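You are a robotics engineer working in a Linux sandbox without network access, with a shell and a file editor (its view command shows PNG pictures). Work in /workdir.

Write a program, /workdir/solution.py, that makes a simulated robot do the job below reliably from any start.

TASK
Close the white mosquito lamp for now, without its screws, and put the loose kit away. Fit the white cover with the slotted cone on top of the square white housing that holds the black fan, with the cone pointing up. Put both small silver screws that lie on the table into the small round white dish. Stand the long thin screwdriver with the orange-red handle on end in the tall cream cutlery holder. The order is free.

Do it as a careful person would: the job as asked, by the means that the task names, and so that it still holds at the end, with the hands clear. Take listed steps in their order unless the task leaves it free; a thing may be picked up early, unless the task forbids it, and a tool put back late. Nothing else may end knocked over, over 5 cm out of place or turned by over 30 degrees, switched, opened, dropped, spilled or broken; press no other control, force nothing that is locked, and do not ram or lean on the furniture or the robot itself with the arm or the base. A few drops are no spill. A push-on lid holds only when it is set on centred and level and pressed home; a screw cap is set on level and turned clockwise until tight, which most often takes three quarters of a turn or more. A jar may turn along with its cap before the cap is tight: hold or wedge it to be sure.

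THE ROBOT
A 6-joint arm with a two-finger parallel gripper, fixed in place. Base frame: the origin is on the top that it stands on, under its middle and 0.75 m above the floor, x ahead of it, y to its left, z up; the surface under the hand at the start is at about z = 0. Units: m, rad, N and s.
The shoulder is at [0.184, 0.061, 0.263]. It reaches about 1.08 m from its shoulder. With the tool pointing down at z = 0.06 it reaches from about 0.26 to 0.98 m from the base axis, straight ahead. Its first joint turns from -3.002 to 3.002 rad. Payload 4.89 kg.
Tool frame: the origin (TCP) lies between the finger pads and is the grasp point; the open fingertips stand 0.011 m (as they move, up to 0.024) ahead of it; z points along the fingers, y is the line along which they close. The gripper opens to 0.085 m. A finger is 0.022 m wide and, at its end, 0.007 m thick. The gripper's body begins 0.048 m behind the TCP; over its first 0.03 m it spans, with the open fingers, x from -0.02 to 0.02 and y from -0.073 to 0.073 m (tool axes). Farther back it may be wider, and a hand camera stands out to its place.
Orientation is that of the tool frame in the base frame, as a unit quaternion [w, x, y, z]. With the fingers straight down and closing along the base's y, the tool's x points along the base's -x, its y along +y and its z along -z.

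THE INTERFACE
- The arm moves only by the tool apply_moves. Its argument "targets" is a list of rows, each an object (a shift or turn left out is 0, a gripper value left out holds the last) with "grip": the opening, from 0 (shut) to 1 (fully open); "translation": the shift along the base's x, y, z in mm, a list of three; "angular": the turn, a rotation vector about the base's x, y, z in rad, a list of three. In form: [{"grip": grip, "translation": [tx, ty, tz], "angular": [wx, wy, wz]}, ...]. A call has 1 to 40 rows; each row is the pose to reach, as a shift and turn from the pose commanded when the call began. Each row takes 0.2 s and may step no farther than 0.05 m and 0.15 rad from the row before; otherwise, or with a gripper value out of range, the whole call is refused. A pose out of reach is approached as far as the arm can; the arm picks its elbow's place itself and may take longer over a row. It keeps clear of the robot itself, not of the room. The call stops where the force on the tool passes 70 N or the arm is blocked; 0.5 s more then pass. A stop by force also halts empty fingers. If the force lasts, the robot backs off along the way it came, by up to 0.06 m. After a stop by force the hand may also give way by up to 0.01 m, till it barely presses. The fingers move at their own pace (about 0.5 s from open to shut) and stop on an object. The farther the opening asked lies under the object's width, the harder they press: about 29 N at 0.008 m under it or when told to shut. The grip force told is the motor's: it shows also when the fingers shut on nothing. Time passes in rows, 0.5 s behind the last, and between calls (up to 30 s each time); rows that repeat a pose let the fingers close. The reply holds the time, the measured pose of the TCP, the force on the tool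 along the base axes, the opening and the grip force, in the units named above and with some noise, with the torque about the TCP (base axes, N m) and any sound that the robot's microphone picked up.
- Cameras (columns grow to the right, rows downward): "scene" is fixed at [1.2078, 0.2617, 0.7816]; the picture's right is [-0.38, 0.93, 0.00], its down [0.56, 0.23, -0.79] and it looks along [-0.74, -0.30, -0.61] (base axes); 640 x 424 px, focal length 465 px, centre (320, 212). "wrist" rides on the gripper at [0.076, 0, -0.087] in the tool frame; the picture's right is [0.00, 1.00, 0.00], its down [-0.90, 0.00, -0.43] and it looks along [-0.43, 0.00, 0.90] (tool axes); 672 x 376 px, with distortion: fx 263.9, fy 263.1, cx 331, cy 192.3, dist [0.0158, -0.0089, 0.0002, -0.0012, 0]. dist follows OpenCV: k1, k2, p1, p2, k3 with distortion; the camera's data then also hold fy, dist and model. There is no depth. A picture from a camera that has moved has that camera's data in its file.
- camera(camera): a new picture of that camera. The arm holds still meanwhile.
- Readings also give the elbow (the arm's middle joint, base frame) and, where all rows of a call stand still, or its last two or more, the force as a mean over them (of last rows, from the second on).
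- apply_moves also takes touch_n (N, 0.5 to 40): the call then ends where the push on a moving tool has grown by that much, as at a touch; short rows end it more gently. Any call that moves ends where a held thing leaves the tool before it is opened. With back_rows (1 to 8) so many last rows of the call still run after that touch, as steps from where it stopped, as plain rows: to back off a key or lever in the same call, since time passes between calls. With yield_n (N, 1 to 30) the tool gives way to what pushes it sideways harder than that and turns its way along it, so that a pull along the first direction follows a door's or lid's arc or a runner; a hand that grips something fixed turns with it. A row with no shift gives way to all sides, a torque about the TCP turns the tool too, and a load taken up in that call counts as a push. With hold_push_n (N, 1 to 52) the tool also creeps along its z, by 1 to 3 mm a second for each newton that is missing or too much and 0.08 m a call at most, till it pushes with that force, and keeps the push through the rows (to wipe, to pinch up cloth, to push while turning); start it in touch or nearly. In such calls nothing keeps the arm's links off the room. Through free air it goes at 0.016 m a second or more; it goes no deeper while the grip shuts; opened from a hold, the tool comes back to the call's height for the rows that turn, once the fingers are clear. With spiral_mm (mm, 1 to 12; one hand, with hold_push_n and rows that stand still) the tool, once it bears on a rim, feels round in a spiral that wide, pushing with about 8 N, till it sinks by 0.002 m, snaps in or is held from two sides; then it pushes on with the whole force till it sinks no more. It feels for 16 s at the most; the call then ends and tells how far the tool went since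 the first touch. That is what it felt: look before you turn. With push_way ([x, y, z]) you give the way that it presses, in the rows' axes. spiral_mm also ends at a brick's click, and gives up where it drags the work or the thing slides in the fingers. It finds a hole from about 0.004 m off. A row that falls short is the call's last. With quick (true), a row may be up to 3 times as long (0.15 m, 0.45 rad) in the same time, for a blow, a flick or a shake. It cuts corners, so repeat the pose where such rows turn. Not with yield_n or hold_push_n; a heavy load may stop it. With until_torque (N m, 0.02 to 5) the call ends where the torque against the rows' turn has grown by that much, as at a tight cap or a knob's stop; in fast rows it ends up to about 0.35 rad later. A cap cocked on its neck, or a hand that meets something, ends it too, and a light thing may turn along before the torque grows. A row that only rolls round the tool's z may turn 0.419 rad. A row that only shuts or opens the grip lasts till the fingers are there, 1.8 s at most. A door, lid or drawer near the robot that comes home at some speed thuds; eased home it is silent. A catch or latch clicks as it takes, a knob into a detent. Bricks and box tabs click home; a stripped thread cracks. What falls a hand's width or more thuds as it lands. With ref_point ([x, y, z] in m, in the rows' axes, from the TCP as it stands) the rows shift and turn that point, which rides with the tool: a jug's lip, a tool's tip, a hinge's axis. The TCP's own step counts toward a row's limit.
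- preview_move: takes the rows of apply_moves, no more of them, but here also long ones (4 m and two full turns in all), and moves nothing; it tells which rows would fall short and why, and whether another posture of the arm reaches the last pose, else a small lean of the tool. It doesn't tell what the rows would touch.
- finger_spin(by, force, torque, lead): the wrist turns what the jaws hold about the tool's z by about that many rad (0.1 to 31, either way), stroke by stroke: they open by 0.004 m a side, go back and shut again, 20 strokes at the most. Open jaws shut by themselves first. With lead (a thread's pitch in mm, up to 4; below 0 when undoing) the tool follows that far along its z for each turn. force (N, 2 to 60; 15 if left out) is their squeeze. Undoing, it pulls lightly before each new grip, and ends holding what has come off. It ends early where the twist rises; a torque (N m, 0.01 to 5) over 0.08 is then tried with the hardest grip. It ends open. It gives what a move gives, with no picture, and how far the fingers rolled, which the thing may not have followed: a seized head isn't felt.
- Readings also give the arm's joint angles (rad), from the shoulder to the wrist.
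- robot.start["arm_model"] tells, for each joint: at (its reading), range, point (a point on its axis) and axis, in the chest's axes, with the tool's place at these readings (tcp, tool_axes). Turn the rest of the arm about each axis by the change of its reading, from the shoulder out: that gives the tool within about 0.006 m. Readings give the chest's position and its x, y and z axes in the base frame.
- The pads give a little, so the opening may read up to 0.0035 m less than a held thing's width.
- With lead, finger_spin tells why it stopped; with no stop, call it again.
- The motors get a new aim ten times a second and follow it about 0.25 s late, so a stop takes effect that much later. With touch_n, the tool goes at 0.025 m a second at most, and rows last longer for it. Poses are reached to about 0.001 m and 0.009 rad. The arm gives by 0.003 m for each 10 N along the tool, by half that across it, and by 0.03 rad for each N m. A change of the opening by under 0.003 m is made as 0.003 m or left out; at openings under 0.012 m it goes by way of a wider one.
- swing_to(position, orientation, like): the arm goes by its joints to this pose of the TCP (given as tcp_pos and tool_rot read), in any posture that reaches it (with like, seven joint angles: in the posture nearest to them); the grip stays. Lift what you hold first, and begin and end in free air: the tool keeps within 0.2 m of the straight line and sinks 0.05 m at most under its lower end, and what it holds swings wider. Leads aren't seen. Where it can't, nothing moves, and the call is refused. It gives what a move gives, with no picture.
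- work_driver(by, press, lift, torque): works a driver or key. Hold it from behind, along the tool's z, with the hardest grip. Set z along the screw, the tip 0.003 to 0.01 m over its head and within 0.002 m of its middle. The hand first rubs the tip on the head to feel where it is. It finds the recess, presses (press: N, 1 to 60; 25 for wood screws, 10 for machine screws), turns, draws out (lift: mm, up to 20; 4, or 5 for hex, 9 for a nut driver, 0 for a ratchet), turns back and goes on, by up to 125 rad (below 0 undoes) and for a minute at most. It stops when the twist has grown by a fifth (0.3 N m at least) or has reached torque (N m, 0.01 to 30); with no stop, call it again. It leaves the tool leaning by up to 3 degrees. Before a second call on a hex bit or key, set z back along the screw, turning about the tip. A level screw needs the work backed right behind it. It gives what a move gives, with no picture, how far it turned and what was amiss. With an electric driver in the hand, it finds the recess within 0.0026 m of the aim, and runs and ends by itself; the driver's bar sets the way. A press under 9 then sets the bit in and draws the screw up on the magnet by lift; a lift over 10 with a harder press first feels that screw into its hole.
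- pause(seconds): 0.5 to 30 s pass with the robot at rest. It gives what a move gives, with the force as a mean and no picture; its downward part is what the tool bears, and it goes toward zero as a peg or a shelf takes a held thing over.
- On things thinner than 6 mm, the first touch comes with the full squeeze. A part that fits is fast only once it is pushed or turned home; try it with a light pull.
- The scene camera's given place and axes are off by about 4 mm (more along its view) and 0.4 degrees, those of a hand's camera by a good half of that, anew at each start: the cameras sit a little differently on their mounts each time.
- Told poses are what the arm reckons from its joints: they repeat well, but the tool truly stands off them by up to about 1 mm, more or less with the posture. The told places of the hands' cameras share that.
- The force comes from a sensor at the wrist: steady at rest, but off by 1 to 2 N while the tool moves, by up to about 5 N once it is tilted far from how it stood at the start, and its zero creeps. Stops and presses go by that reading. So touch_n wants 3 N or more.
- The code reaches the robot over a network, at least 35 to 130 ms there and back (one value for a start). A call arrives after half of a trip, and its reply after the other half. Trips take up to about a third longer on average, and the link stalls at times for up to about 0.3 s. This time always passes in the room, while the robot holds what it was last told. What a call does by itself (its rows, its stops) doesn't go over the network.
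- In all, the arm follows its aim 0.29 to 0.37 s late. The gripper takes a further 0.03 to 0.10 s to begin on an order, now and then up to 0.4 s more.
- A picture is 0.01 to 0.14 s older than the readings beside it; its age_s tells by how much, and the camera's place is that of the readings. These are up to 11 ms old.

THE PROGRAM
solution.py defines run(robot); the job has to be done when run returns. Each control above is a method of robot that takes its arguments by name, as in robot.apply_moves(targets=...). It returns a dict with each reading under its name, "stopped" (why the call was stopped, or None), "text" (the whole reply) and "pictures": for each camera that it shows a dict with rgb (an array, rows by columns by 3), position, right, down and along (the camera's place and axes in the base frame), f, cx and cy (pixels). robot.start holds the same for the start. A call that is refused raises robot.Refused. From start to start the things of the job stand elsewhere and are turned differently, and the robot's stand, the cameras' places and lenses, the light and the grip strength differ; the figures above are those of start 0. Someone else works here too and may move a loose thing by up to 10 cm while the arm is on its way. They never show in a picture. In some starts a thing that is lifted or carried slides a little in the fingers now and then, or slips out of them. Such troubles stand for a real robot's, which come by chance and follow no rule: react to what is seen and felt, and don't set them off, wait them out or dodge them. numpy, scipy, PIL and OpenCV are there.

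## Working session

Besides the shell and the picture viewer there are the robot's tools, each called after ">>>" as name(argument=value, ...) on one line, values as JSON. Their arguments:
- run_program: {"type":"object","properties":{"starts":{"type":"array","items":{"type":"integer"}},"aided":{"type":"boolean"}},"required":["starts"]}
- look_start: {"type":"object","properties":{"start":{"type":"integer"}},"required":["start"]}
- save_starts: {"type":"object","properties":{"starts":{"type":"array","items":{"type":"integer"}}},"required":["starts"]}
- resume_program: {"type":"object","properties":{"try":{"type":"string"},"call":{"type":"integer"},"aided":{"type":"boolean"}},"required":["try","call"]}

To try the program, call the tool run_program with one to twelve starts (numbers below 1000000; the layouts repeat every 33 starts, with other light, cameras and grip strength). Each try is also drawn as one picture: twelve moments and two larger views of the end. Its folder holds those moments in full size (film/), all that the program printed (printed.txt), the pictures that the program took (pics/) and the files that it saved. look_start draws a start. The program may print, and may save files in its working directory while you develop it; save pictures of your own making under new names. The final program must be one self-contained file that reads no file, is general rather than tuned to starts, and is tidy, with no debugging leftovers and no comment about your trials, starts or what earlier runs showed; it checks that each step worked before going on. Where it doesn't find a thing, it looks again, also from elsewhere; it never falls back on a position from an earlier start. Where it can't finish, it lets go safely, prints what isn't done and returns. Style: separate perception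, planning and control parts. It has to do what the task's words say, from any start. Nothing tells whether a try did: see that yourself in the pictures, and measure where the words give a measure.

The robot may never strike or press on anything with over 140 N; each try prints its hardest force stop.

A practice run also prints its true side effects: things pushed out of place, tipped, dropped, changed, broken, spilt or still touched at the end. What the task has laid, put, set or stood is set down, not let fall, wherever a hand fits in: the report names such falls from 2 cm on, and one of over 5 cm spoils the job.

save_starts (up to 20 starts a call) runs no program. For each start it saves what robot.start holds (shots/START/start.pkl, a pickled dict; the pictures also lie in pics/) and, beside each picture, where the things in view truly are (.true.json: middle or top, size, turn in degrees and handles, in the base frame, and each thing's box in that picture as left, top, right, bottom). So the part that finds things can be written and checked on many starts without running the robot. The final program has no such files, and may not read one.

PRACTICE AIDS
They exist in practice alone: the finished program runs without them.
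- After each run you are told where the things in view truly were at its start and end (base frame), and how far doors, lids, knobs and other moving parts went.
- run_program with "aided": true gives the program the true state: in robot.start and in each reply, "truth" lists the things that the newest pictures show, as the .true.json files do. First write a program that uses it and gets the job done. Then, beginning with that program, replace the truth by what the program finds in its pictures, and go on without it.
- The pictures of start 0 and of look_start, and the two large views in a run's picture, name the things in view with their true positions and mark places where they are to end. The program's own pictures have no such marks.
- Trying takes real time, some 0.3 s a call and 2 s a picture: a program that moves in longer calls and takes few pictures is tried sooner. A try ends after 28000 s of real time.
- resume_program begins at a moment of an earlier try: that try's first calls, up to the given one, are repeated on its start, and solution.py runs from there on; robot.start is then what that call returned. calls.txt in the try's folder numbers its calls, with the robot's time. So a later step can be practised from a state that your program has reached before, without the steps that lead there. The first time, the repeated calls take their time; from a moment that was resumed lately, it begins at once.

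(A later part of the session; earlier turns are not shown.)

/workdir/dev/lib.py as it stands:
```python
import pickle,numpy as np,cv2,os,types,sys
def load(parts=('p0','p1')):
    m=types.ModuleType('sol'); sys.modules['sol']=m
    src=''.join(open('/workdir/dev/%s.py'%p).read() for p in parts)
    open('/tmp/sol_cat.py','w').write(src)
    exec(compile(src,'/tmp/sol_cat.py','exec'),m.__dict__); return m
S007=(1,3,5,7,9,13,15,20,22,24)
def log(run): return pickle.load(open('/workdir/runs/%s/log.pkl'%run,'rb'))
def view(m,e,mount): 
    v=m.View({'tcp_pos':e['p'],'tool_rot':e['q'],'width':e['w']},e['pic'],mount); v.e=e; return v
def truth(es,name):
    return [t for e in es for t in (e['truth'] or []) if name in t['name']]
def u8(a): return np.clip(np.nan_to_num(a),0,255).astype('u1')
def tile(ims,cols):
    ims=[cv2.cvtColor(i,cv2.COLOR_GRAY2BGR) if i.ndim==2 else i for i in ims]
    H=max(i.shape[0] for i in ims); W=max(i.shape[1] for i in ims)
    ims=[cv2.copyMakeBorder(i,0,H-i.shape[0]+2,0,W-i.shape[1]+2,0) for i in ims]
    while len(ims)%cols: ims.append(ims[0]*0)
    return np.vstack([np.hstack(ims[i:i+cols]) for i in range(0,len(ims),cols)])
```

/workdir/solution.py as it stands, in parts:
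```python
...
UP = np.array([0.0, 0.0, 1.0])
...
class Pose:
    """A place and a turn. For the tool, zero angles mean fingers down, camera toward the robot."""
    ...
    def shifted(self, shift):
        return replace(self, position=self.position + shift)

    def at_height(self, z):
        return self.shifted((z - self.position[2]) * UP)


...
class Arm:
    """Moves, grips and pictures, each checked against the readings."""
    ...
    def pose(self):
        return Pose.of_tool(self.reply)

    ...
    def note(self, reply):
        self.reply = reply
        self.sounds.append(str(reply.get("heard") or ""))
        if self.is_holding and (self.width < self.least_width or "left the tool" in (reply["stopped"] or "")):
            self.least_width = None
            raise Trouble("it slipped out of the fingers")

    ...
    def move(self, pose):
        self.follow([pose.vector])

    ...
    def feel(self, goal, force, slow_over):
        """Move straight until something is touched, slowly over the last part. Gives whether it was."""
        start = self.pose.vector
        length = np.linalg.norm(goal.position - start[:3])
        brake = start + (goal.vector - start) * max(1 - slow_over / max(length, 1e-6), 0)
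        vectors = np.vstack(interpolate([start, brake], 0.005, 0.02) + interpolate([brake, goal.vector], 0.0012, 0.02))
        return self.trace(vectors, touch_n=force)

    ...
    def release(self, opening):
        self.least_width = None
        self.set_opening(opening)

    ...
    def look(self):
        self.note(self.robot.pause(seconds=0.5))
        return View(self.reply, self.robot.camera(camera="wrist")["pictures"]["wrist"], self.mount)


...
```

```bash
cd /workdir && python3 - <<'E'
import sys; sys.path.insert(0,'dev')
from lib import *
L=log('010_start0')
for i in (184,185,186,187,190):
    e=L[i]; print(i,e['text'][:900]); print([ (t['name'],t.get('middle'),t.get('size')) for t in e['truth'] or [] if 'cover' in t['name'] or 'housing' in t['name']]); print()
import glob
for s in S007:
    L=log('007_start%d'%s)
    print(s,[(i,e.get('tag'),e.get('heard')) for i,e in enumerate(L) if e.get('heard')])
E
```

```text
184 time: 331.5
tcp_pos: [0.6112, -0.2185, 0.1617]
tool_rot: [0.001, 0.322, 0.947, 0.001]
force: [-0.2, -0.2, -0.1]
ft_torque: [0.02, -0.02, -0.01]
width: 0.0328
grasp_force: 28.3
joint angles: [-0.607, 0.419, 0.0, 1.834, 2.255, 1.567, 0.049]
elbow: [0.2062, -0.0932, 0.6511]
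joints allow a turn about the tool's z of: [2.967, -2.967]
chest position: [0.0, -0.0001, 0.2629]
chest axes: [[1.0, 0.0, 0.0], [0.0, 1.0, 0.0], [0.0, 0.0, 1.0]]
[('slotted cone cover', None, [0.097, 0.097, 0.055]), ('mosquito lamp housing', None, [0.097, 0.097, 0.08])]

185 time: 335.9
tcp_pos: [0.6116, -0.2187, 0.1457]
tool_rot: [0.0, 0.323, 0.946, 0.0]
force: [-0.1, 0.0, 1.6]
ft_torque: [0.05, 0.0, 0.0]
width: 0.0328
grasp_force: 28.7
joint angles: [-0.606, 0.447, 0.0, 1.845, 2.292, 1.571, 0.052]
elbow: [0.2151, -0.0989, 0.6462]
joints allow a turn about the tool's z of: [2.967, -2.967]
chest position: [0.0, -0.0001, 0.2629]
chest axes: [[1.0, 0.0, 0.0], [0.0, 1.0, 0.0], [0.0, 0.0, 1.0]]
heard: snap
stopped in row 18: the force on the tool changed by as much as was asked; the commanded pose now lies on the row's line, as far along as the tool got
[('slotted cone cover', None, [0.097, 0.097, 0.055]), ('mosquito lamp housing', None, [0.097, 0.097, 0.08])]

186 time: 337.4
tcp_pos: [0.6119, -0.2197, 0.146]
tool_rot: [-0.002, 0.323, 0.946, 0.004]
force: [-0.5, 0.4, 0.2]
mean force: [-0.37, 0.24, 0.33]
ft_torque: [-0.05, -0.06, 0.0]
width: 0.0539
grasp_force: 0.2
joint angles: [-0.609, 0.449, 0.0, 1.838, 2.279, 1.566, 0.049]
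elbow: [0.215, -0.1, 0.646]
joints allow a turn about the tool's z of: [2.967, -2.967]
chest position: [0.0, -0.0001, 0.2629]
chest axes: [[1.0, 0.0, 0.0], [0.0, 1.0, 0.0], [0.0, 0.0, 1.0]]
heard: pop
[('slotted cone cover', None, [0.097, 0.097, 0.055]), ('mosquito lamp housing', None, [0.097, 0.097, 0.08])]

187 time: 338.6
tcp_pos: [0.6111, -0.2193, 0.176]
tool_rot: [-0.002, 0.323, 0.946, 0.004]
force: [-0.3, 0.3, 0.0]
ft_torque: [-0.02, -0.06, -0.02]
width: 0.0539
grasp_force: 0.1
joint angles: [-0.609, 0.401, 0.0, 1.815, 2.208, 1.566, 0.049]
elbow: [0.2, -0.089, 0.6539]
joints allow a turn about the tool's z of: [2.967, -2.967]
chest position: [0.0, -0.0001, 0.2629]
chest axes: [[1.0, 0.0, 0.0], [0.0, 1.0, 0.0], [0.0, 0.0, 1.0]]
[('slotted cone cover', None, [0.097, 0.097, 0.055]), ('mosquito lamp housing', None, [0.097, 0.097, 0.08])]

190 taken
[('slotted cone cover', None, [0.097, 0.097, 0.055]), ('mosquito lamp housing', None, [0.097, 0.097, 0.08])]

1 []
3 []
5 []
7 []
9 []
13 []
15 []
20 []
22 []
24 []
```

```bash
cd /workdir && python3 - <<'E'
import sys; sys.path.insert(0,'dev')
from lib import *
L=log('010_start0')
ims=[]
for i in (79,82,86,89,92,96,150,154,190):
    im=cv2.cvtColor(L[i]['pic']['rgb'],cv2.COLOR_RGB2BGR).copy(); cv2.putText(im,str(i),(5,20),0,0.7,(0,0,255),2); ims.append(im[:, 100:560])
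cv2.imwrite('/tmp/a.png',tile(ims,3))
E
```

```text
(no output)
```

View /tmp/a.png

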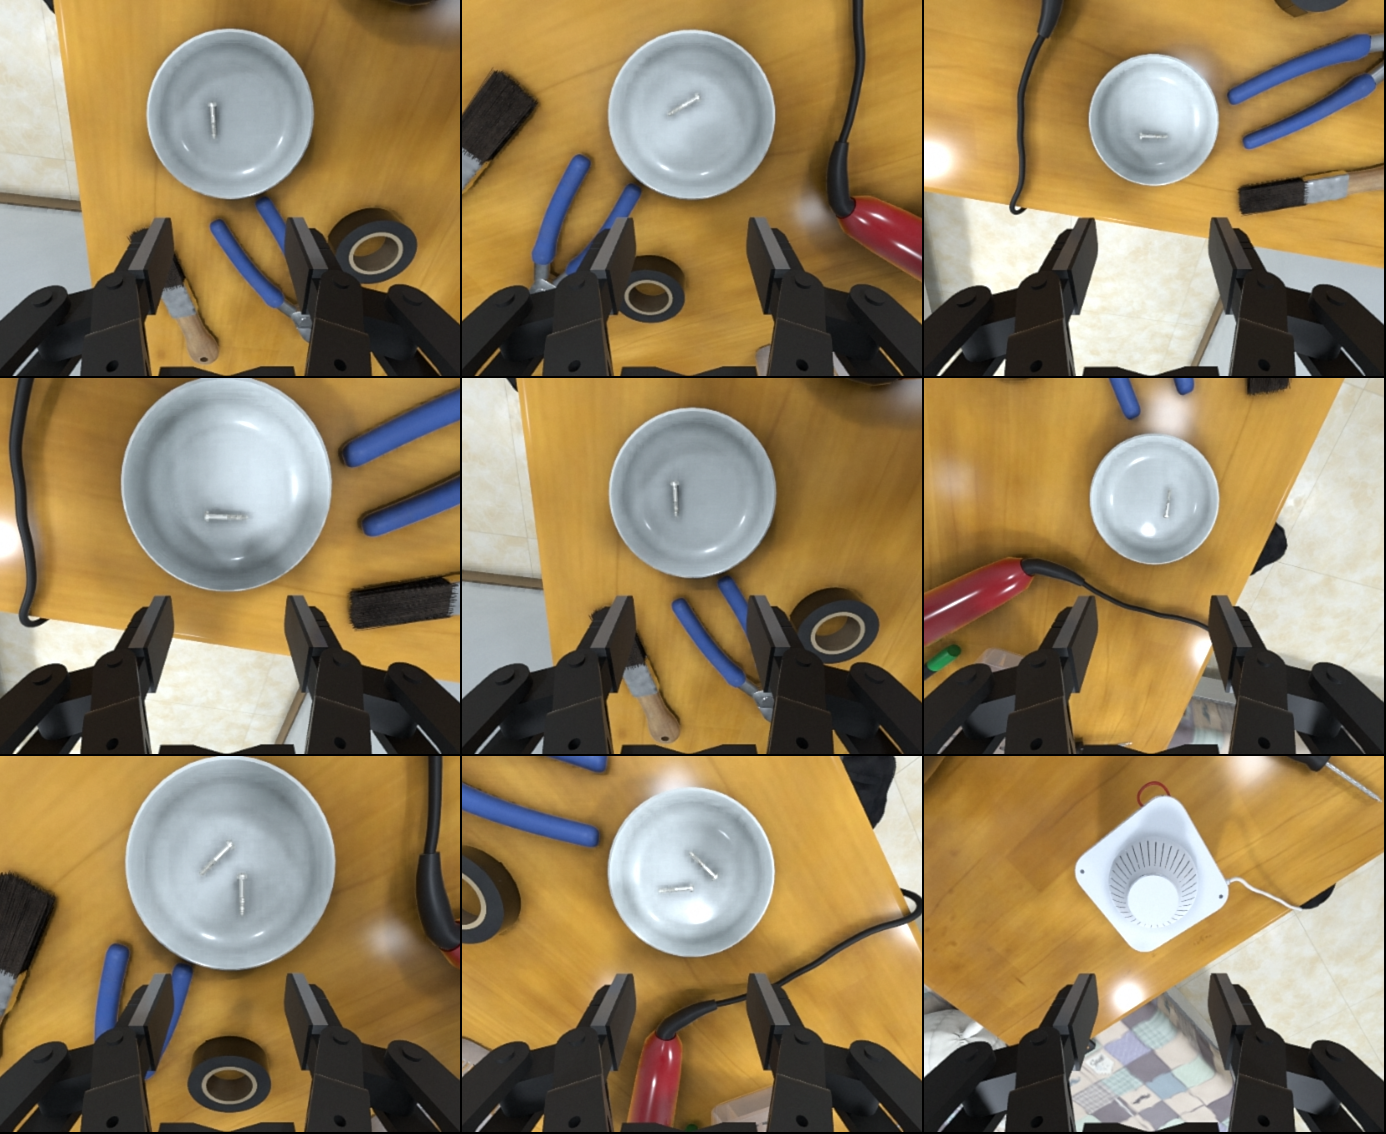

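```bash
cd /workdir && grep -il "pop" runs/*/printed.txt; grep -i -E "snap|pop" runs/00[3-8]*/printed.txt | cut -c1-260 | head -40; python3 - <<'E'
import sys; sys.path.insert(0,'dev')
from lib import *
L=log('010_start0')
for i in (178,184,185,186,187,190):
    e=L[i]
    for t in e['truth'] or []:
        if 'cover' in t['name'] or 'housing' in t['name'] or 'lead' in t['name']: print(i,t)
L=log('007_start1'); print(L[0].keys())
E
```

```text
runs/005_start0/printed.txt
runs/004_start0/printed.txt:heard: snap
runs/005_start0/printed.txt:['mean force: [0.11, 0.25, -1.06]', 'heard: pop']
runs/005_start0/printed.txt:['mean force: [0.27, -0.41, 1.2]', 'heard: snap']
runs/007_start1/printed.txt:HEARD snap
runs/007_start13/printed.txt:HEARD snap
runs/007_start15/printed.txt:HEARD snap
runs/007_start20/printed.txt:HEARD snap
runs/007_start24/printed.txt:HEARD snap
runs/007_start3/printed.txt:HEARD snap
runs/007_start7/printed.txt:HEARD snap
runs/007_start9/printed.txt:HEARD snap
178 {'name': 'slotted cone cover', 'centre': [0.529, -0.325, 0.131], 'size': [0.097, 0.097, 0.055], 'yaw': 88.0, 'tilt': 0, 'foot_top_z': [0.103, 0.159]}
178 {'name': 'mosquito lamp housing', 'centre': [0.612, -0.218, 0.04], 'size': [0.097, 0.097, 0.08], 'yaw': 87.0, 'tilt': 0, 'foot_top_z': [0.0, 0.08]}
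178 {'name': 'fan lead', 'centre': [0.573, -0.19, 0.078], 'corners': [[0.56, -0.178, 0.085], [0.576, -0.218, 0.069], [0.577, -0.218, 0.067], [0.574, -0.172, 0.082]], 'top_z': 0.087}
184 {'name': 'slotted cone cover', 'centre': [0.611, -0.218, 0.117], 'size': [0.097, 0.097, 0.055], 'yaw': 88.0, 'tilt': 0, 'foot_top_z': [0.09, 0.145]}
184 {'name': 'mosquito lamp housing', 'centre': [0.612, -0.218, 0.04], 'size': [0.097, 0.097, 0.08], 'yaw': 87.0, 'tilt': 0, 'foot_top_z': [0.0, 0.08]}
184 {'name': 'fan lead', 'centre': [0.573, -0.19, 0.078], 'corners': [[0.56, -0.178, 0.085], [0.576, -0.218, 0.069], [0.577, -0.218, 0.067], [0.574, -0.172, 0.082]], 'top_z': 0.087}
185 {'name': 'slotted cone cover', 'centre': [0.612, -0.219, 0.101], 'size': [0.097, 0.097, 0.055], 'yaw': 87.0, 'tilt': 0, 'foot_top_z': [0.074, 0.129]}
185 {'name': 'mosquito lamp housing', 'centre': [0.612, -0.219, 0.04], 'size': [0.097, 0.097, 0.08], 'yaw': 87.0, 'tilt': 0, 'foot_top_z': [0.0, 0.08]}
185 {'name': 'fan lead', 'centre': [0.572, -0.189, 0.076], 'corners': [[0.575, -0.218, 0.072], [0.577, -0.218, 0.067], [0.58, -0.176, 0.079], [0.562, -0.172, 0.077]], 'top_z': 0.081}
186 {'name': 'slotted cone cover', 'centre': [0.612, -0.219, 0.102], 'size': [0.097, 0.097, 0.055], 'yaw': 87.0, 'tilt': 1, 'foot_top_z': [0.074, 0.131]}
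186 {'name': 'mosquito lamp housing', 'centre': [0.612, -0.219, 0.04], 'size': [0.097, 0.097, 0.08], 'yaw': 87.0, 'tilt': 0, 'foot_top_z': [0.0, 0.08]}
186 {'name': 'fan lead', 'centre': [0.571, -0.19, 0.077], 'corners': [[0.557, -0.179, 0.078], [0.576, -0.219, 0.069], [0.578, -0.219, 0.067], [0.571, -0.173, 0.081]], 'top_z': 0.081}
187 {'name': 'slotted cone cover', 'centre': [0.612, -0.219, 0.102], 'size': [0.097, 0.097, 0.055], 'yaw': 87.0, 'tilt': 1, 'foot_top_z': [0.074, 0.131]}
187 {'name': 'mosquito lamp housing', 'centre': [0.612, -0.219, 0.04], 'size': [0.097, 0.097, 0.08], 'yaw': 87.0, 'tilt': 0, 'foot_top_z': [0.0, 0.08]}
187 {'name': 'fan lead', 'centre': [0.571, -0.19, 0.077], 'corners': [[0.557, -0.179, 0.078], [0.576, -0.219, 0.069], [0.578, -0.219, 0.067], [0.571, -0.173, 0.081]], 'top_z': 0.081}
190 {'name': 'slotted cone cover', 'centre': [0.612, -0.219, 0.102], 'size': [0.097, 0.097, 0.055], 'yaw': 87.0, 'tilt': 1, 'foot_top_z': [0.074, 0.131]}
190 {'name': 'mosquito lamp housing', 'centre': [0.612, -0.219, 0.04], 'size': [0.097, 0.097, 0.08], 'yaw': 87.0, 'tilt': 0, 'foot_top_z': [0.0, 0.08]}
190 {'name': 'fan lead', 'centre': [0.571, -0.19, 0.077], 'corners': [[0.557, -0.179, 0.078], [0.576, -0.219, 0.069], [0.578, -0.219, 0.067], [0.571, -0.173, 0.081]], 'top_z': 0.081}
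dict_keys(['tag', 'pic', 'truth', 'p', 'q', 'w'])
```

```bash
cd /workdir && cat runs/005_start0/printed.txt | cut -c1-250 | head -80; ls dev; cat runs/005_start0/calls.txt | wc -l
```

```text
    {'name': 'slotted cone cover', 'centre': [0.612, -0.218, 0.101], 'yaw': 87.0, 'tilt': 0, 'foot_top_z': [0.074, 0.129]}
    {'name': 'mosquito lamp housing', 'centre': [0.612, -0.218, 0.04], 'yaw': 87.0, 'tilt': 0, 'foot_top_z': [0.0, 0.08]}
    {'name': 'fan lead', 'centre': [0.571, -0.19, 0.076], 'corners': [[0.575, -0.218, 0.072], [0.577, -0.218, 0.067], [0.579, -0.177, 0.079], [0.562, -0.173, 0.077]], 'top_z': 0.081}
go [ 0.6127 -0.2188  0.1472] -> [0.6123, -0.2185, 0.147] [0.001, 0.027, 1.0, 0.0] F [-0.1, -0.2, -1.4] w 0.0328 28.4 None []
['mean force: [-0.04, -0.17, -1.24]']
    {'name': 'slotted cone cover', 'centre': [0.612, -0.218, 0.102], 'yaw': 87.0, 'tilt': 0, 'foot_top_z': [0.075, 0.129]}
    {'name': 'mosquito lamp housing', 'centre': [0.611, -0.218, 0.041], 'yaw': 87.0, 'tilt': 0, 'foot_top_z': [0.001, 0.081]}
    {'name': 'fan lead', 'centre': [0.571, -0.189, 0.076], 'corners': [[0.575, -0.217, 0.072], [0.577, -0.218, 0.067], [0.579, -0.177, 0.079], [0.561, -0.173, 0.078]], 'top_z': 0.081}
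go [ 0.6127 -0.2188  0.1482] -> [0.6125, -0.2182, 0.1481] [0.001, 0.027, 1.0, 0.0] F [0.3, 0.4, -1.6] w 0.0328 29.0 None []
['mean force: [0.09, 0.06, -1.62]']
    {'name': 'slotted cone cover', 'centre': [0.611, -0.218, 0.103], 'yaw': 87.0, 'tilt': 0, 'foot_top_z': [0.076, 0.131]}
    {'name': 'mosquito lamp housing', 'centre': [0.611, -0.218, 0.042], 'yaw': 87.0, 'tilt': 0, 'foot_top_z': [0.002, 0.082]}
    {'name': 'fan lead', 'centre': [0.571, -0.189, 0.078], 'corners': [[0.575, -0.217, 0.074], [0.577, -0.218, 0.069], [0.579, -0.177, 0.08], [0.562, -0.173, 0.078]], 'top_z': 0.083}
go [ 0.6127 -0.2188  0.1492] -> [0.6125, -0.2183, 0.1488] [0.001, 0.027, 1.0, 0.0] F [0.3, -0.1, -1.6] w 0.0328 28.7 None []
['mean force: [0.11, 0.04, -1.71]']
    {'name': 'slotted cone cover', 'centre': [0.611, -0.218, 0.104], 'yaw': 87.0, 'tilt': 0, 'foot_top_z': [0.076, 0.131]}
    {'name': 'mosquito lamp housing', 'centre': [0.611, -0.218, 0.043], 'yaw': 87.0, 'tilt': 0, 'foot_top_z': [0.002, 0.083]}
    {'name': 'fan lead', 'centre': [0.571, -0.189, 0.078], 'corners': [[0.575, -0.217, 0.074], [0.577, -0.218, 0.069], [0.579, -0.177, 0.081], [0.562, -0.173, 0.079]], 'top_z': 0.083}
go [ 0.6127 -0.2188  0.1502] -> [0.6124, -0.2183, 0.1501] [0.001, 0.027, 1.0, 0.0] F [0.0, 0.4, -1.8] w 0.0328 29.1 None []
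['mean force: [0.13, 0.33, -1.86]']
    {'name': 'slotted cone cover', 'centre': [0.611, -0.218, 0.105], 'yaw': 87.0, 'tilt': 0, 'foot_top_z': [0.078, 0.133]}
    {'name': 'mosquito lamp housing', 'centre': [0.611, -0.218, 0.044], 'yaw': 87.0, 'tilt': 0, 'foot_top_z': [0.004, 0.084]}
    {'name': 'fan lead', 'centre': [0.571, -0.189, 0.08], 'corners': [[0.575, -0.217, 0.076], [0.577, -0.218, 0.071], [0.579, -0.177, 0.082], [0.561, -0.173, 0.081]], 'top_z': 0.085}
go [ 0.6127 -0.2188  0.1512] -> [0.6126, -0.2184, 0.1514] [0.001, 0.027, 1.0, 0.0] F [0.3, 0.1, -0.6] w 0.0328 28.4 None []
['mean force: [0.11, 0.25, -1.06]', 'heard: pop']
    {'name': 'slotted cone cover', 'centre': [0.611, -0.218, 0.106], 'yaw': 87.0, 'tilt': 1, 'foot_top_z': [0.078, 0.135]}
    {'name': 'mosquito lamp housing', 'centre': [0.611, -0.22, 0.04], 'yaw': 86.0, 'tilt': 0, 'foot_top_z': [0.0, 0.08]}
    {'name': 'fan lead', 'centre': [0.573, -0.191, 0.077], 'corners': [[0.559, -0.181, 0.079], [0.576, -0.221, 0.069], [0.578, -0.221, 0.067], [0.573, -0.173, 0.081]], 'top_z': 0.083}
go [ 0.6127 -0.2188  0.1502] -> [0.6125, -0.2182, 0.1501] [0.001, 0.027, 1.0, 0.0] F [0.4, 0.1, 0.0] w 0.0328 28.6 None []
['mean force: [0.3, 0.16, -0.32]']
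go [ 0.6127 -0.2188  0.1492] -> [0.6123, -0.2182, 0.149] [0.001, 0.027, 1.0, 0.0] F [-0.1, -0.1, 0.5] w 0.0328 29.3 None []
['mean force: [0.12, -0.11, 0.09]']
go [ 0.6127 -0.2188  0.1482] -> [0.6124, -0.2182, 0.149] [0.001, 0.027, 1.0, 0.0] F [-0.1, 0.0, 0.1] w 0.0328 29.1 None []
['mean force: [0.05, -0.11, 0.12]']
go [ 0.6127 -0.2188  0.1472] -> [0.6126, -0.2185, 0.1476] [0.001, 0.027, 1.0, 0.0] F [0.1, -0.4, 0.4] w 0.0328 29.3 None []
['mean force: [0.04, -0.49, 0.62]']
go [ 0.6127 -0.2188  0.1462] -> [0.6126, -0.2185, 0.1467] [0.002, 0.027, 1.0, 0.0] F [0.4, 0.0, 1.1] w 0.0328 29.0 None []
['mean force: [0.27, -0.41, 1.2]', 'heard: snap']
    {'name': 'slotted cone cover', 'centre': [0.611, -0.218, 0.102], 'yaw': 87.0, 'tilt': 1, 'foot_top_z': [0.074, 0.13]}
    {'name': 'mosquito lamp housing', 'centre': [0.612, -0.218, 0.04], 'yaw': 87.0, 'tilt': 0, 'foot_top_z': [0.0, 0.08]}
    {'name': 'fan lead', 'centre': [0.573, -0.19, 0.076], 'corners': [[0.559, -0.178, 0.076], [0.577, -0.22, 0.069], [0.579, -0.22, 0.067], [0.573, -0.172, 0.081]], 'top_z': 0.081}
go [ 0.6127 -0.2188  0.1452] -> [0.6127, -0.2185, 0.1463] [0.002, 0.027, 1.0, 0.0] F [0.4, -0.1, 2.2] w 0.0328 28.9 None []
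['mean force: [0.3, -0.26, 2.5]']
    {'name': 'slotted cone cover', 'centre': [0.612, -0.218, 0.101], 'yaw': 87.0, 'tilt': 0, 'foot_top_z': [0.074, 0.129]}
    {'name': 'mosquito lamp housing', 'centre': [0.612, -0.218, 0.04], 'yaw': 87.0, 'tilt': 0, 'foot_top_z': [0.0, 0.08]}
    {'name': 'fan lead', 'centre': [0.573, -0.19, 0.076], 'corners': [[0.576, -0.219, 0.072], [0.579, -0.22, 0.067], [0.58, -0.176, 0.078], [0.562, -0.173, 0.078]], 'top_z': 0.081}
go [ 0.6127 -0.2188  0.1442] -> [0.6128, -0.2185, 0.1463] [0.001, 0.027, 1.0, 0.0] F [-0.8, 0.1, 6.1] w 0.0328 29.3 None []
['mean force: [-0.8, 0.4, 5.75]']
    {'name': 'slotted cone cover', 'centre': [0.612, -0.218, 0.101], 'yaw': 87.0, 'tilt': 0, 'foot_top_z': [0.074, 0.129]}
    {'name': 'mosquito lamp housing', 'centre': [0.612, -0.218, 0.04], 'yaw': 87.0, 'tilt': 0, 'foot_top_z': [0.0, 0.08]}
    {'name': 'fan lead', 'centre': [0.573, -0.19, 0.076], 'corners': [[0.576, -0.219, 0.072], [0.579, -0.22, 0.067], [0.58, -0.176, 0.078], [0.562, -0.173, 0.078]], 'top_z': 0.081}
go [ 0.6127 -0.2188  0.1432] -> [0.6128, -0.2185, 0.1463] [0.001, 0.027, 1.0, 0.0] F [-1.8, 0.7, 8.0] w 0.0328 28.4 None []
['mean force: [-1.48, 0.7, 8.16]']
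    {'name': 'slotted cone cover', 'centre': [0.612, -0.218, 0.101], 'yaw': 87.0, 'tilt': 0, 'foot_top_z': [0.074, 0.129]}
    {'name': 'mosquito lamp housing', 'centre': [0.612, -0.218, 0.04], 'yaw': 87.0, 'tilt': 0, 'foot_top_z': [0.0, 0.08]}
    {'name': 'fan lead', 'centre': [0.573, -0.19, 0.076], 'corners': [[0.576, -0.219, 0.072], [0.579, -0.22, 0.067], [0.58, -0.176, 0.078], [0.562, -0.173, 0.078]], 'top_z': 0.081}
go [ 0.6127 -0.2188  0.1422] -> [0.6129, -0.2186, 0.1463] [0.001, 0.027, 1.0, 0.0] F [-1.8, 1.3, 10.6] w 0.0328 29.6 None []
['mean force: [-1.97, 1.05, 10.23]']
    {'name': 'slotted cone cover', 'centre': [0.612, -0.218, 0.101], 'yaw': 87.0, 'tilt': 0, 'foot_top_z': [0.074, 0.129]}
    {'name': 'mosquito lamp housing', 'centre': [0.612, -0.218, 0.04], 'yaw': 87.0, 'tilt': 0, 'foot_top_z': [0.0, 0.08]}
    {'name': 'fan lead', 'centre': [0.573, -0.19, 0.076], 'corners': [[0.576, -0.219, 0.072], [0.579, -0.22, 0.067], [0.58, -0.176, 0.078], [0.562, -0.173, 0.078]], 'top_z': 0.081}
go [ 0.6127 -0.2188  0.1412] -> [0.6131, -0.2187, 0.1463] [0.001, 0.027, 1.0, 0.0] F [-2.6, 1.5, 12.4] w 0.0328 28.4 None []
['mean force: [-2.46, 1.39, 12.56]']
    {'name': 'slotted cone cover', 'centre': [0.612, -0.218, 0.101], 'yaw': 87.0, 'tilt': 0, 'foot_top_z': [0.074, 0.129]}
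    {'name': 'mosquito lamp housing', 'centre': [0.612, -0.218, 0.04], 'yaw': 87.0, 'tilt': 0, 'foot_top_z': [0.0, 0.08]}
    {'name': 'fan lead', 'centre': [0.573, -0.19, 0.076], 'corners': [[0.576, -0.22, 0.072], [0.579, -0.221, 0.067], [0.58, -0.176, 0.079], [0.562, -0.173, 0.077]], 'top_z': 0.08}
go [ 0.6127 -0.2188  0.1422] -> [0.6129, -0.2187, 0.1463] [0.003, 0.027, 1.0, 0.0] F [1.6, -0.5, 9.8] w 0.0328 28.5 None []
['mean force: [1.53, -0.47, 9.75]']
go [ 0.6127 -0.2188  0.1432] -> [0.613, -0.2187, 0.1463] [0.002, 0.027, 1.0, 0.0] F [-1.2, 0.8, 8.0] w 0.0328 28.8 None []
['mean force: [-1.21, 0.82, 8.0]']
go [ 0.6127 -0.2188  0.1442] -> [0.6129, -0.2184, 0.1463] [0.002, 0.027, 1.0, -0.001] F [0.3, -1.2, 5.5] w 0.0328 29.2 None []
['mean force: [0.2, -1.43, 5.47]']
go [ 0.6127 -0.2188  0.1452] -> [0.6129, -0.2185, 0.1463] [0.001, 0.027, 1.0, 0.0] F [-0.7, 0.2, 3.6] w 0.0328 28.4 None []
['mean force: [-0.59, 0.0, 3.58]']
go [ 0.6127 -0.2188  0.1462] -> [0.6129, -0.2185, 0.1463] [0.001, 0.027, 1.0, 0.0] F [0.0, -0.3, 0.5] w 0.0328 29.5 None []
['mean force: [-0.16, -0.22, 1.02]']
go [ 0.6127 -0.2188  0.1472] -> [0.6128, -0.2185, 0.1466] [0.001, 0.027, 1.0, 0.0] F [-0.4, 0.2, -2.0] w 0.0328 28.7 None []
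['mean force: [-0.36, 0.06, -1.41]']
go [ 0.6127 -0.2188  0.1482] -> [0.6129, -0.2183, 0.148] [0.001, 0.027, 1.0, 0.0] F [-0.1, 0.4, -1.4] w 0.0328 28.6 None []
['mean force: [-0.14, 0.29, -1.45]']
base.py
build.sh
geo.py
lib.py
m1.png
m2.png
mont.py
mounts.pkl
mp.py
p0.py
p1.py
p2.py
p3.py
p4.py
p5.py
shim.py
show.py
summ.py
t1.py
t2.py
t3.py
t4.py
tags.py
z1.py
z2.py
z3.py
88
```

```bash
cd /workdir && for s in 1 3 5 7 9 13 15 20 22 24; do echo == $s; grep -n -i -B3 -A4 "HEARD" runs/007_start$s/printed.txt | cut -c1-220 | head -10; done | head -120
```

```text
== 1
132-    coverover2 slotted cone cover [0.613, -0.218, 0.115] -92.0 0
133-    coverover2 mosquito lamp housing [0.612, -0.218, 0.04] 87.0 0
134-go [ 0.612 -0.218  0.135] -> [0.6123, -0.2177, 0.1464] [-0.002, 0.024, 1.0, 0.0] F [-1.0, -0.5, 1.0] w 0.0327 29.8 stopped in row 19: the force on the tool changed by as much as was asked; the commanded pose now lies
135:HEARD snap
136-    coveron slotted cone cover [0.612, -0.218, 0.102] -92.0 0
137-    coveron mosquito lamp housing [0.612, -0.218, 0.04] 87.0 0
138-go [ 0.6123 -0.2177  0.1464] -> [0.6124, -0.2177, 0.1464] [-0.002, 0.024, 1.0, 0.0] F [-0.2, -0.2, 0.5] w 0.0597 0.0 None []
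139-go [ 0.6123 -0.2177  0.2064] -> [0.6122, -0.2175, 0.2068] [-0.002, 0.024, 1.0, 0.0] F [0.1, -0.1, -0.2] w 0.0597 0.0 None []
== 3
165-    coverover2 slotted cone cover [0.611, -0.219, 0.115] 88.0 0
166-    coverover2 mosquito lamp housing [0.612, -0.219, 0.04] 87.0 0
167-go [ 0.612 -0.219  0.135] -> [0.612, -0.2191, 0.147] [0.0, 0.026, 1.0, 0.003] F [0.7, 0.7, 0.5] w 0.0328 31.3 stopped in row 19: the force on the tool changed by as much as was asked; the commanded pose now lies on t
168:HEARD snap
169-    coveron slotted cone cover [0.611, -0.219, 0.101] 88.0 0
170-    coveron mosquito lamp housing [0.611, -0.219, 0.04] 87.0 0
171-go [ 0.612  -0.2191  0.147 ] -> [0.612, -0.2191, 0.147] [0.0, 0.026, 1.0, 0.003] F [0.3, 0.4, -0.2] w 0.0596 0.0 None []
172-go [ 0.612  -0.2191  0.207 ] -> [0.6119, -0.2194, 0.2068] [0.0, 0.026, 1.0, 0.003] F [0.3, 0.4, -1.1] w 0.0596 0.0 None []
== 5
130-    coverover2 slotted cone cover [0.612, -0.169, 0.114] 88.0 0
131-    coverover2 mosquito lamp housing [0.612, -0.169, 0.04] 87.0 0
132-go [ 0.613 -0.17   0.135] -> [0.613, -0.1702, 0.1482] [0.0, 0.026, 1.0, 0.003] F [1.0, -0.4, 2.0] w 0.0329 35.4 stopped in row 18: the force on the tool changed by as much as was asked; the commanded pose now lies on
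133:HEARD None
134-    coveron slotted cone cover [0.612, -0.169, 0.103] 88.0 0
135-    coveron mosquito lamp housing [0.612, -0.169, 0.04] 87.0 0
136-go [ 0.613  -0.1702  0.1482] -> [0.6132, -0.1701, 0.1473] [0.0, 0.026, 1.0, 0.003] F [0.5, 0.3, 0.0] w 0.0593 0.0 None []
137-go [ 0.613  -0.1702  0.2082] -> [0.6128, -0.1699, 0.208] [0.001, 0.026, 1.0, 0.003] F [0.6, 0.2, -0.4] w 0.0593 0.0 None []
== 7
132-    coverover2 slotted cone cover [0.612, -0.218, 0.115] 87.0 0
133-    coverover2 mosquito lamp housing [0.612, -0.218, 0.04] 87.0 0
134-go [ 0.611 -0.218  0.135] -> [0.6111, -0.2176, 0.1462] [0.002, 0.029, 1.0, 0.0] F [-0.6, -0.3, 1.0] w 0.0329 31.3 stopped in row 20: the force on the tool changed by as much as was asked; the commanded pose now lies 
135:HEARD snap
136-    coveron slotted cone cover [0.612, -0.219, 0.101] 87.0 0
137-    coveron mosquito lamp housing [0.612, -0.218, 0.04] 87.0 0
138-go [ 0.6111 -0.2176  0.1462] -> [0.6111, -0.2176, 0.1462] [0.002, 0.029, 1.0, 0.0] F [-0.5, -0.2, 0.4] w 0.0596 0.0 None []
139-go [ 0.6111 -0.2176  0.2062] -> [0.6111, -0.2177, 0.206] [0.002, 0.029, 1.0, 0.0] F [-0.3, 0.0, -0.4] w 0.0596 0.1 None []
== 9
132-    coverover2 slotted cone cover [0.612, -0.217, 0.115] -93.0 0
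133-    coverover2 mosquito lamp housing [0.612, -0.218, 0.04] 87.0 0
134-go [ 0.612 -0.218  0.135] -> [0.612, -0.219, 0.1466] [0.002, 0.03, 1.0, -0.001] F [0.2, 0.4, 0.2] w 0.0328 29.6 stopped in row 19: the force on the tool changed by as much as was asked; the commanded pose now lies on
135:HEARD snap
136-    coveron slotted cone cover [0.612, -0.218, 0.102] -93.0 0
137-    coveron mosquito lamp housing [0.612, -0.218, 0.04] 87.0 0
138-go [ 0.612  -0.219   0.1466] -> [0.612, -0.219, 0.1465] [0.002, 0.03, 1.0, -0.001] F [-0.3, 0.8, 0.0] w 0.0595 0.1 None []
139-go [ 0.612  -0.219   0.2066] -> [0.6118, -0.2187, 0.2066] [0.003, 0.03, 1.0, -0.001] F [0.1, 0.4, -0.4] w 0.0595 0.1 None []
== 13
132-    coverover2 slotted cone cover [0.612, -0.218, 0.115] 86.0 0
133-    coverover2 mosquito lamp housing [0.612, -0.218, 0.04] 87.0 0
134-go [ 0.612 -0.219  0.135] -> [0.6117, -0.2189, 0.1463] [-0.001, 0.028, 1.0, 0.002] F [-0.6, 0.6, 0.6] w 0.0329 30.5 stopped in row 20: the force on the tool changed by as much as was asked; the commanded pose now lie
135:HEARD snap
136-    coveron slotted cone cover [0.612, -0.219, 0.101] 86.0 0
137-    coveron mosquito lamp housing [0.612, -0.218, 0.04] 87.0 0
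138-go [ 0.6117 -0.2189  0.1463] -> [0.6117, -0.2189, 0.1462] [-0.001, 0.028, 1.0, 0.002] F [-0.1, 0.2, 0.2] w 0.0597 0.1 None []
139-go [ 0.6117 -0.2189  0.2063] -> [0.6114, -0.2185, 0.2063] [-0.001, 0.028, 1.0, 0.002] F [0.1, 0.2, 0.1] w 0.0597 0.0 None []
== 15
138-    coverover2 slotted cone cover [0.611, -0.168, 0.115] -93.0 0
139-    coverover2 mosquito lamp housing [0.612, -0.168, 0.04] 87.0 0
140-go [ 0.612 -0.168  0.135] -> [0.6113, -0.1678, 0.1461] [-0.001, 0.028, 1.0, 0.0] F [0.3, -0.2, 0.7] w 0.0328 25.4 stopped in row 19: the force on the tool changed by as much as was asked; the commanded pose now lies 
141:HEARD snap
142-    coveron slotted cone cover [0.612, -0.168, 0.101] -93.0 0
143-    coveron mosquito lamp housing [0.612, -0.168, 0.04] 87.0 0
144-go [ 0.6113 -0.1678  0.1461] -> [0.6113, -0.1678, 0.1461] [-0.001, 0.028, 1.0, 0.0] F [0.3, 0.0, -0.4] w 0.0596 0.1 None []
145-go [ 0.6113 -0.1678  0.2061] -> [0.6105, -0.1676, 0.2059] [-0.001, 0.028, 1.0, -0.001] F [0.3, 0.3, -0.7] w 0.0596 0.0 None []
== 20
135-    coverover2 slotted cone cover [0.612, -0.217, 0.115] 87.0 0
136-    coverover2 mosquito lamp housing [0.612, -0.218, 0.04] 87.0 0
137-go [ 0.612 -0.217  0.135] -> [0.6119, -0.2178, 0.1455] [-0.002, 0.024, 1.0, 0.0] F [-0.2, -0.2, 0.9] w 0.0329 20.8 stopped in row 21: the force on the tool changed by as much as was asked; the commanded pose now lies
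138:HEARD snap
139-    coveron slotted cone cover [0.612, -0.218, 0.101] 87.0 0
140-    coveron mosquito lamp housing [0.612, -0.218, 0.04] 87.0 0
141-go [ 0.6119 -0.2178  0.1455] -> [0.6126, -0.2173, 0.1457] [-0.002, 0.024, 1.0, 0.0] F [-0.2, 0.2, 0.6] w 0.0598 0.0 None []
142-go [ 0.6119 -0.2178  0.2055] -> [0.6123, -0.217, 0.2056] [0.0, 0.024, 1.0, -0.001] F [0.3, 0.2, 0.0] w 0.0598 0.0 None []
== 22
132-    coverover2 slotted cone cover [0.613, -0.22, 0.114] -89.0 0
133-    coverover2 mosquito lamp housing [0.612, -0.219, 0.04] 87.0 0
134-go [ 0.613 -0.22   0.135] -> [0.6128, -0.2198, 0.1489] [0.0, 0.029, 1.0, -0.004] F [-1.4, -0.4, 0.7] w 0.0328 30.8 stopped in row 16: the force on the tool changed by as much as was asked; the commanded pose now lies
135:HEARD None
136-    coveron slotted cone cover [0.612, -0.22, 0.103] -89.0 0
137-    coveron mosquito lamp housing [0.611, -0.219, 0.04] 88.0 0
138-go [ 0.6128 -0.2198  0.1489] -> [0.6129, -0.2199, 0.1489] [0.0, 0.029, 1.0, 0.0] F [-0.6, -0.5, -0.1] w 0.0592 0.0 None []
139-go [ 0.6128 -0.2198  0.2089] -> [0.6131, -0.2199, 0.209] [0.001, 0.029, 1.0, 0.0] F [-0.5, -0.4, -0.6] w 0.0592 0.0 None []
== 24
140-    coverover2 slotted cone cover [0.612, -0.218, 0.115] -93.0 0
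141-    coverover2 mosquito lamp housing [0.612, -0.218, 0.04] 87.0 0
142-go [ 0.612 -0.218  0.135] -> [0.6116, -0.2183, 0.1466] [0.001, 0.027, 1.0, 0.002] F [0.4, -0.1, 0.0] w 0.0328 31.8 stopped in row 19: the force on the tool changed by as much as was asked; the commanded pose now lies
143:HEARD snap
144-    coveron slotted cone cover [0.612, -0.219, 0.101] -93.0 0
145-    coveron mosquito lamp housing [0.612, -0.219, 0.04] 87.0 0
146-go [ 0.6116 -0.2183  0.1466] -> [0.6116, -0.2183, 0.1466] [0.001, 0.027, 1.0, 0.002] F [-0.3, 0.1, -0.7] w 0.0593 0.1 None []
147-go [ 0.6116 -0.2183  0.2066] -> [0.6121, -0.2182, 0.2071] [0.001, 0.027, 1.0, 0.001] F [-0.5, -0.4, -1.6] w 0.0597 0.0 None []
```

```bash
cd /workdir && sed -n 178,190p runs/010_start0/calls.txt && cat > dev/exp_head.py <<'E'

np.set_printoptions(precision=4, suppress=True, linewidth=200)
def tr(arm, tag, names=('cover','housing','lead')):
    r = arm.reply
    s = '%s p%s F%s %s %s' % (tag, np.array(r['tcp_pos']), r.get('mean force', r['force']), r.get('heard') or '', (r['stopped'] or '')[:30])
    for t in r.get('truth') or []:
        if any(n in t['name'] for n in names):
            s += ' | %s %s' % (t['name'].split()[-1], t['centre']) + (' y%s t%s' % (t['yaw'], t['tilt']) if 'yaw' in t else ' %s top %s' % (t.get('corners'), t.get('top_z')))
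    print(s)
E
cat > dev/e1.py <<'E'
def run(robot):
    arm = Arm(robot); arm.least_width = 0.026
    arm.look(); arm.note(robot.pause(seconds=0.5)); tr(arm, 'start')
    seat = Pose(np.array([0.6114, -0.2187, 0.1458]), np.radians(-37.7))
    d = np.array([-1, 1, 0]) / 2 ** .5
    arm.move(seat.shifted(0.018 * d + 0.02 * UP)); tr(arm, 'aside')
    arm.feel(seat.shifted(0.018 * d + 0.002 * UP), 3.0, 0.02); tr(arm, 'rim')
    z = arm.pose.position[2] + 0.0005
    arm.move(arm.pose.at_height(z)); tr(arm, 'up'); arm.look()
    for k in (0.014, 0.01, 0.006, 0.003, 0):
        arm.move(seat.at_height(z).shifted(k * d)); tr(arm, 'sweep %s' % k)
    arm.look()
    arm.feel(seat.shifted(-0.006 * UP), 12.0, 0.02); tr(arm, 'press')
    for k in range(1, 8):
        arm.move(seat.shifted(0.001 * k * UP)); tr(arm, 'pull %d' % k, ()); arm.note(robot.pause(seconds=1.5)); tr(arm, '   ', ('cover', 'housing'))
    arm.feel(seat.shifted(-0.006 * UP), 12.0, 0.02); tr(arm, 'press')
    arm.release(0.054); tr(arm, 'release')
    arm.move(seat.shifted(0.06 * UP)); tr(arm, 'up'); arm.look()
E
cat > dev/exp.sh <<'E'
#!/bin/bash
cd /workdir; cat dev/p[0-5].py dev/exp_head.py dev/$1.py > solution.py; python3 -c "import solution"; rm -rf __pycache__
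E
chmod +x dev/exp.sh; dev/exp.sh e1
```

```text
178 321.3 s pause
179 321.4 s camera
180 323.6 s pause
181 326.8 s apply_moves
182 328.0 s apply_moves
183 329.2 s apply_moves
184 330.3 s apply_moves
185 331.5 s apply_moves
186 335.9 s apply_moves
187 337.4 s apply_moves
188 338.6 s apply_moves
189 340.2 s apply_moves
190 341.4 s pause
```

>>> resume_program(try="010_start0", call=181, aided=true)

```text
start 0: the program ran to its end; ended at 378 s after 35 calls; force stops 0; side effects: none; picture: runs/011_start0/film.png
truly, at the start (base frame, m): slotted cone cover middle [0.63, -0.36, 0.027], turned 90.0 degrees; mosquito lamp housing middle [0.612, -0.218, 0.04], turned 87.0 degrees; small dish middle [0.64, 0.3, 0.011], turned 90.0 degrees; red screwdriver middle [0.641, 0.146, 0.006], turned 94.0 degrees; cutlery holder middle [0.543, 0.05, 0.11], turned 81.0 degrees; warm button middle [0.382, -0.386, 0.186], slid to -0.0 (shut 0.0, open 0.002); cook button middle [0.402, -0.364, 0.186], slid to -0.0 (shut 0.0, open 0.002); rice cooker lid middle [0.3, -0.279, 0.173], turned to 0.1 degrees (shut 0.0, open 88.0); rice cooker middle [0.3, -0.275, 0.079], turned 97.0 degrees; rice cooker handle middle [0.284, -0.155, 0.13], turned to -0.0 degrees (shut 0.0, open 98.0)
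truly, at the end (base frame, m): slotted cone cover middle [0.612, -0.219, 0.101], turned 88.0 degrees; mosquito lamp housing middle [0.612, -0.219, 0.04], turned 86.0 degrees; small dish middle [0.64, 0.3, 0.011], turned 90.0 degrees; red screwdriver middle [0.565, 0.046, 0.113], turned 81.0 degrees; cutlery holder middle [0.543, 0.05, 0.11], turned 81.0 degrees; fan rotor middle [0.611, -0.219, 0.066], turned to 5.0 degrees (shut 0.0, open 360.0); black screwdriver middle [0.625, -0.046, 0.011], turned -64.0 degrees; rice cooker lid middle [0.3, -0.279, 0.173], turned to 0.1 degrees (shut 0.0, open 88.0); clear drip tray middle [0.543, 0.049, 0.013], turned 81.0 degrees; rice cooker handle middle [0.284, -0.155, 0.13], turned to -0.0 degrees (shut 0.0, open 98.0); rice cooker middle [0.3, -0.275, 0.079], turned 97.0 degrees; marker cap middle [0.463, 0.076, 0.008], turned -39.0 degrees; hot air brush middle [0.443, 0.12, 0.024], turned 92.0 degrees; silica gel sachet middle [0.341, -0.473, 0.004]; lamp cord middle [0.743, -0.121, -0.19]
truly, parts that move: warm button slides from 0 (shut) to 2 (open) mm: -0 at the start, -0 to -0 on the way, -0 at the end; cook button slides from 0 (shut) to 2 (open) mm: -0 at the start, -0 to -0 on the way, -0 at the end; rice cooker lid turns from 0 (shut) to 88 (open) degrees: 0.1 at the start, 0.1 to 0.1 on the way, 0.1 at the end; rice cooker handle turns from 0 (shut) to 98 (open) degrees: -0 at the start, -0 to -0 on the way, -0 at the end; fan rotor turns from 0 (shut) to 360 (open) degrees: 5 at the start, 5 to 5 on the way, 5 at the end; hot air brush switch slides from 0 (shut) to 14 (open) mm: -0 at the start, -0 to -0 on the way, -0 at the end; power strip switch turns from -12 (shut) to 12 (open) degrees: 12 at the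 start, 12 to 12 on the way, 12 at the end; bottom left parts cabinet drawer slides from 0 (shut) to 109 (open) mm: 0 at the start, 0 to 0 on the way, 0 at the end
top 0.087
press p[ 0.611 -0.219  0.146] F[-0.9, 0.1, 1.2] snap stopped in row 11: the force o | cover [0.611, -0.219, 0.101] y88.0 t0 | housing [0.611, -0.219, 0.04] y86.0 t0 | lead [0.58, -0.194, 0.076] [[0.574, -0.218, 0.072], [0.577, -0.218, 0.067], [0.595, -0.185, 0.075], [0.582, -0.177, 0.08]] top 0.08
pull 1 p[ 0.6121 -0.2184  0.1462] F[-0.5, -0.5, -1.6]  
    p[ 0.6121 -0.2185  0.1463] F[-0.41, -0.29, -1.66]   | cover [0.612, -0.218, 0.102] y88.0 t0 | housing [0.612, -0.218, 0.041] y86.0 t0
pull 2 p[ 0.6111 -0.2191  0.1478] F[-0.7, -0.4, -2.2]  
    p[ 0.6111 -0.2191  0.1478] F[-0.58, -0.32, -2.09]   | cover [0.611, -0.219, 0.103] y87.0 t1 | housing [0.611, -0.218, 0.042] y86.0 t1
pull 3 p[ 0.6115 -0.2183  0.1485] F[-0.8, -0.6, -2.6]  
    p[ 0.6114 -0.2185  0.1488] F[-0.76, -0.34, -2.29]   | cover [0.612, -0.218, 0.104] y88.0 t0 | housing [0.612, -0.218, 0.043] y86.0 t0
pull 4 p[ 0.6115 -0.2184  0.1494] F[-0.7, -0.3, -2.4]  
    p[ 0.6115 -0.2185  0.1494] F[-0.6, -0.34, -2.21]   | cover [0.612, -0.218, 0.105] y88.0 t0 | housing [0.612, -0.218, 0.044] y86.0 t0
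pull 5 p[ 0.6118 -0.2185  0.1511] F[-0.2, -0.4, -2.0]  
    p[ 0.6118 -0.2184  0.1511] F[-0.35, -0.37, -2.14]   | cover [0.612, -0.218, 0.106] y87.0 t0 | housing [0.612, -0.218, 0.045] y86.0 t0
pull 6 p[ 0.6109 -0.2187  0.1517] F[-0.1, 0.1, -2.0]  
    p[ 0.6108 -0.2187  0.1517] F[-0.05, 0.18, -2.14]   | cover [0.611, -0.219, 0.107] y88.0 t0 | housing [0.611, -0.219, 0.046] y86.0 t0
pull 7 p[ 0.6112 -0.2186  0.1528] F[0.1, 0.0, -2.6]  
    p[ 0.6112 -0.2186  0.1528] F[-0.17, 0.02, -2.39]   | cover [0.611, -0.219, 0.108] y88.0 t0 | housing [0.611, -0.219, 0.047] y86.0 t0
press p[ 0.6119 -0.2193  0.1459] F[-0.6, 0.2, 0.8]  stopped in row 12: the force o | cover [0.612, -0.219, 0.101] y88.0 t0 | housing [0.612, -0.219, 0.04] y86.0 t0 | lead [0.581, -0.194, 0.076] [[0.575, -0.218, 0.072], [0.578, -0.219, 0.067], [0.596, -0.185, 0.075], [0.583, -0.178, 0.08]] top 0.08
release p[ 0.6119 -0.2194  0.1458] F[-0.28, -0.17, 0.2]   | cover [0.612, -0.219, 0.101] y88.0 t0 | housing [0.612, -0.219, 0.04] y86.0 t0 | lead [0.581, -0.194, 0.076] [[0.575, -0.218, 0.072], [0.578, -0.219, 0.067], [0.596, -0.185, 0.075], [0.583, -0.178, 0.08]] top 0.08
up p[ 0.6115 -0.2186  0.206 ] F[0.0, 0.2, -0.6]   | cover [0.612, -0.219, 0.101] y88.0 t0 | housing [0.612, -0.219, 0.04] y86.0 t0 | lead [0.581, -0.194, 0.076] [[0.575, -0.218, 0.072], [0.578, -0.219, 0.067], [0.596, -0.185, 0.075], [0.583, -0.178, 0.08]] top 0.08
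```

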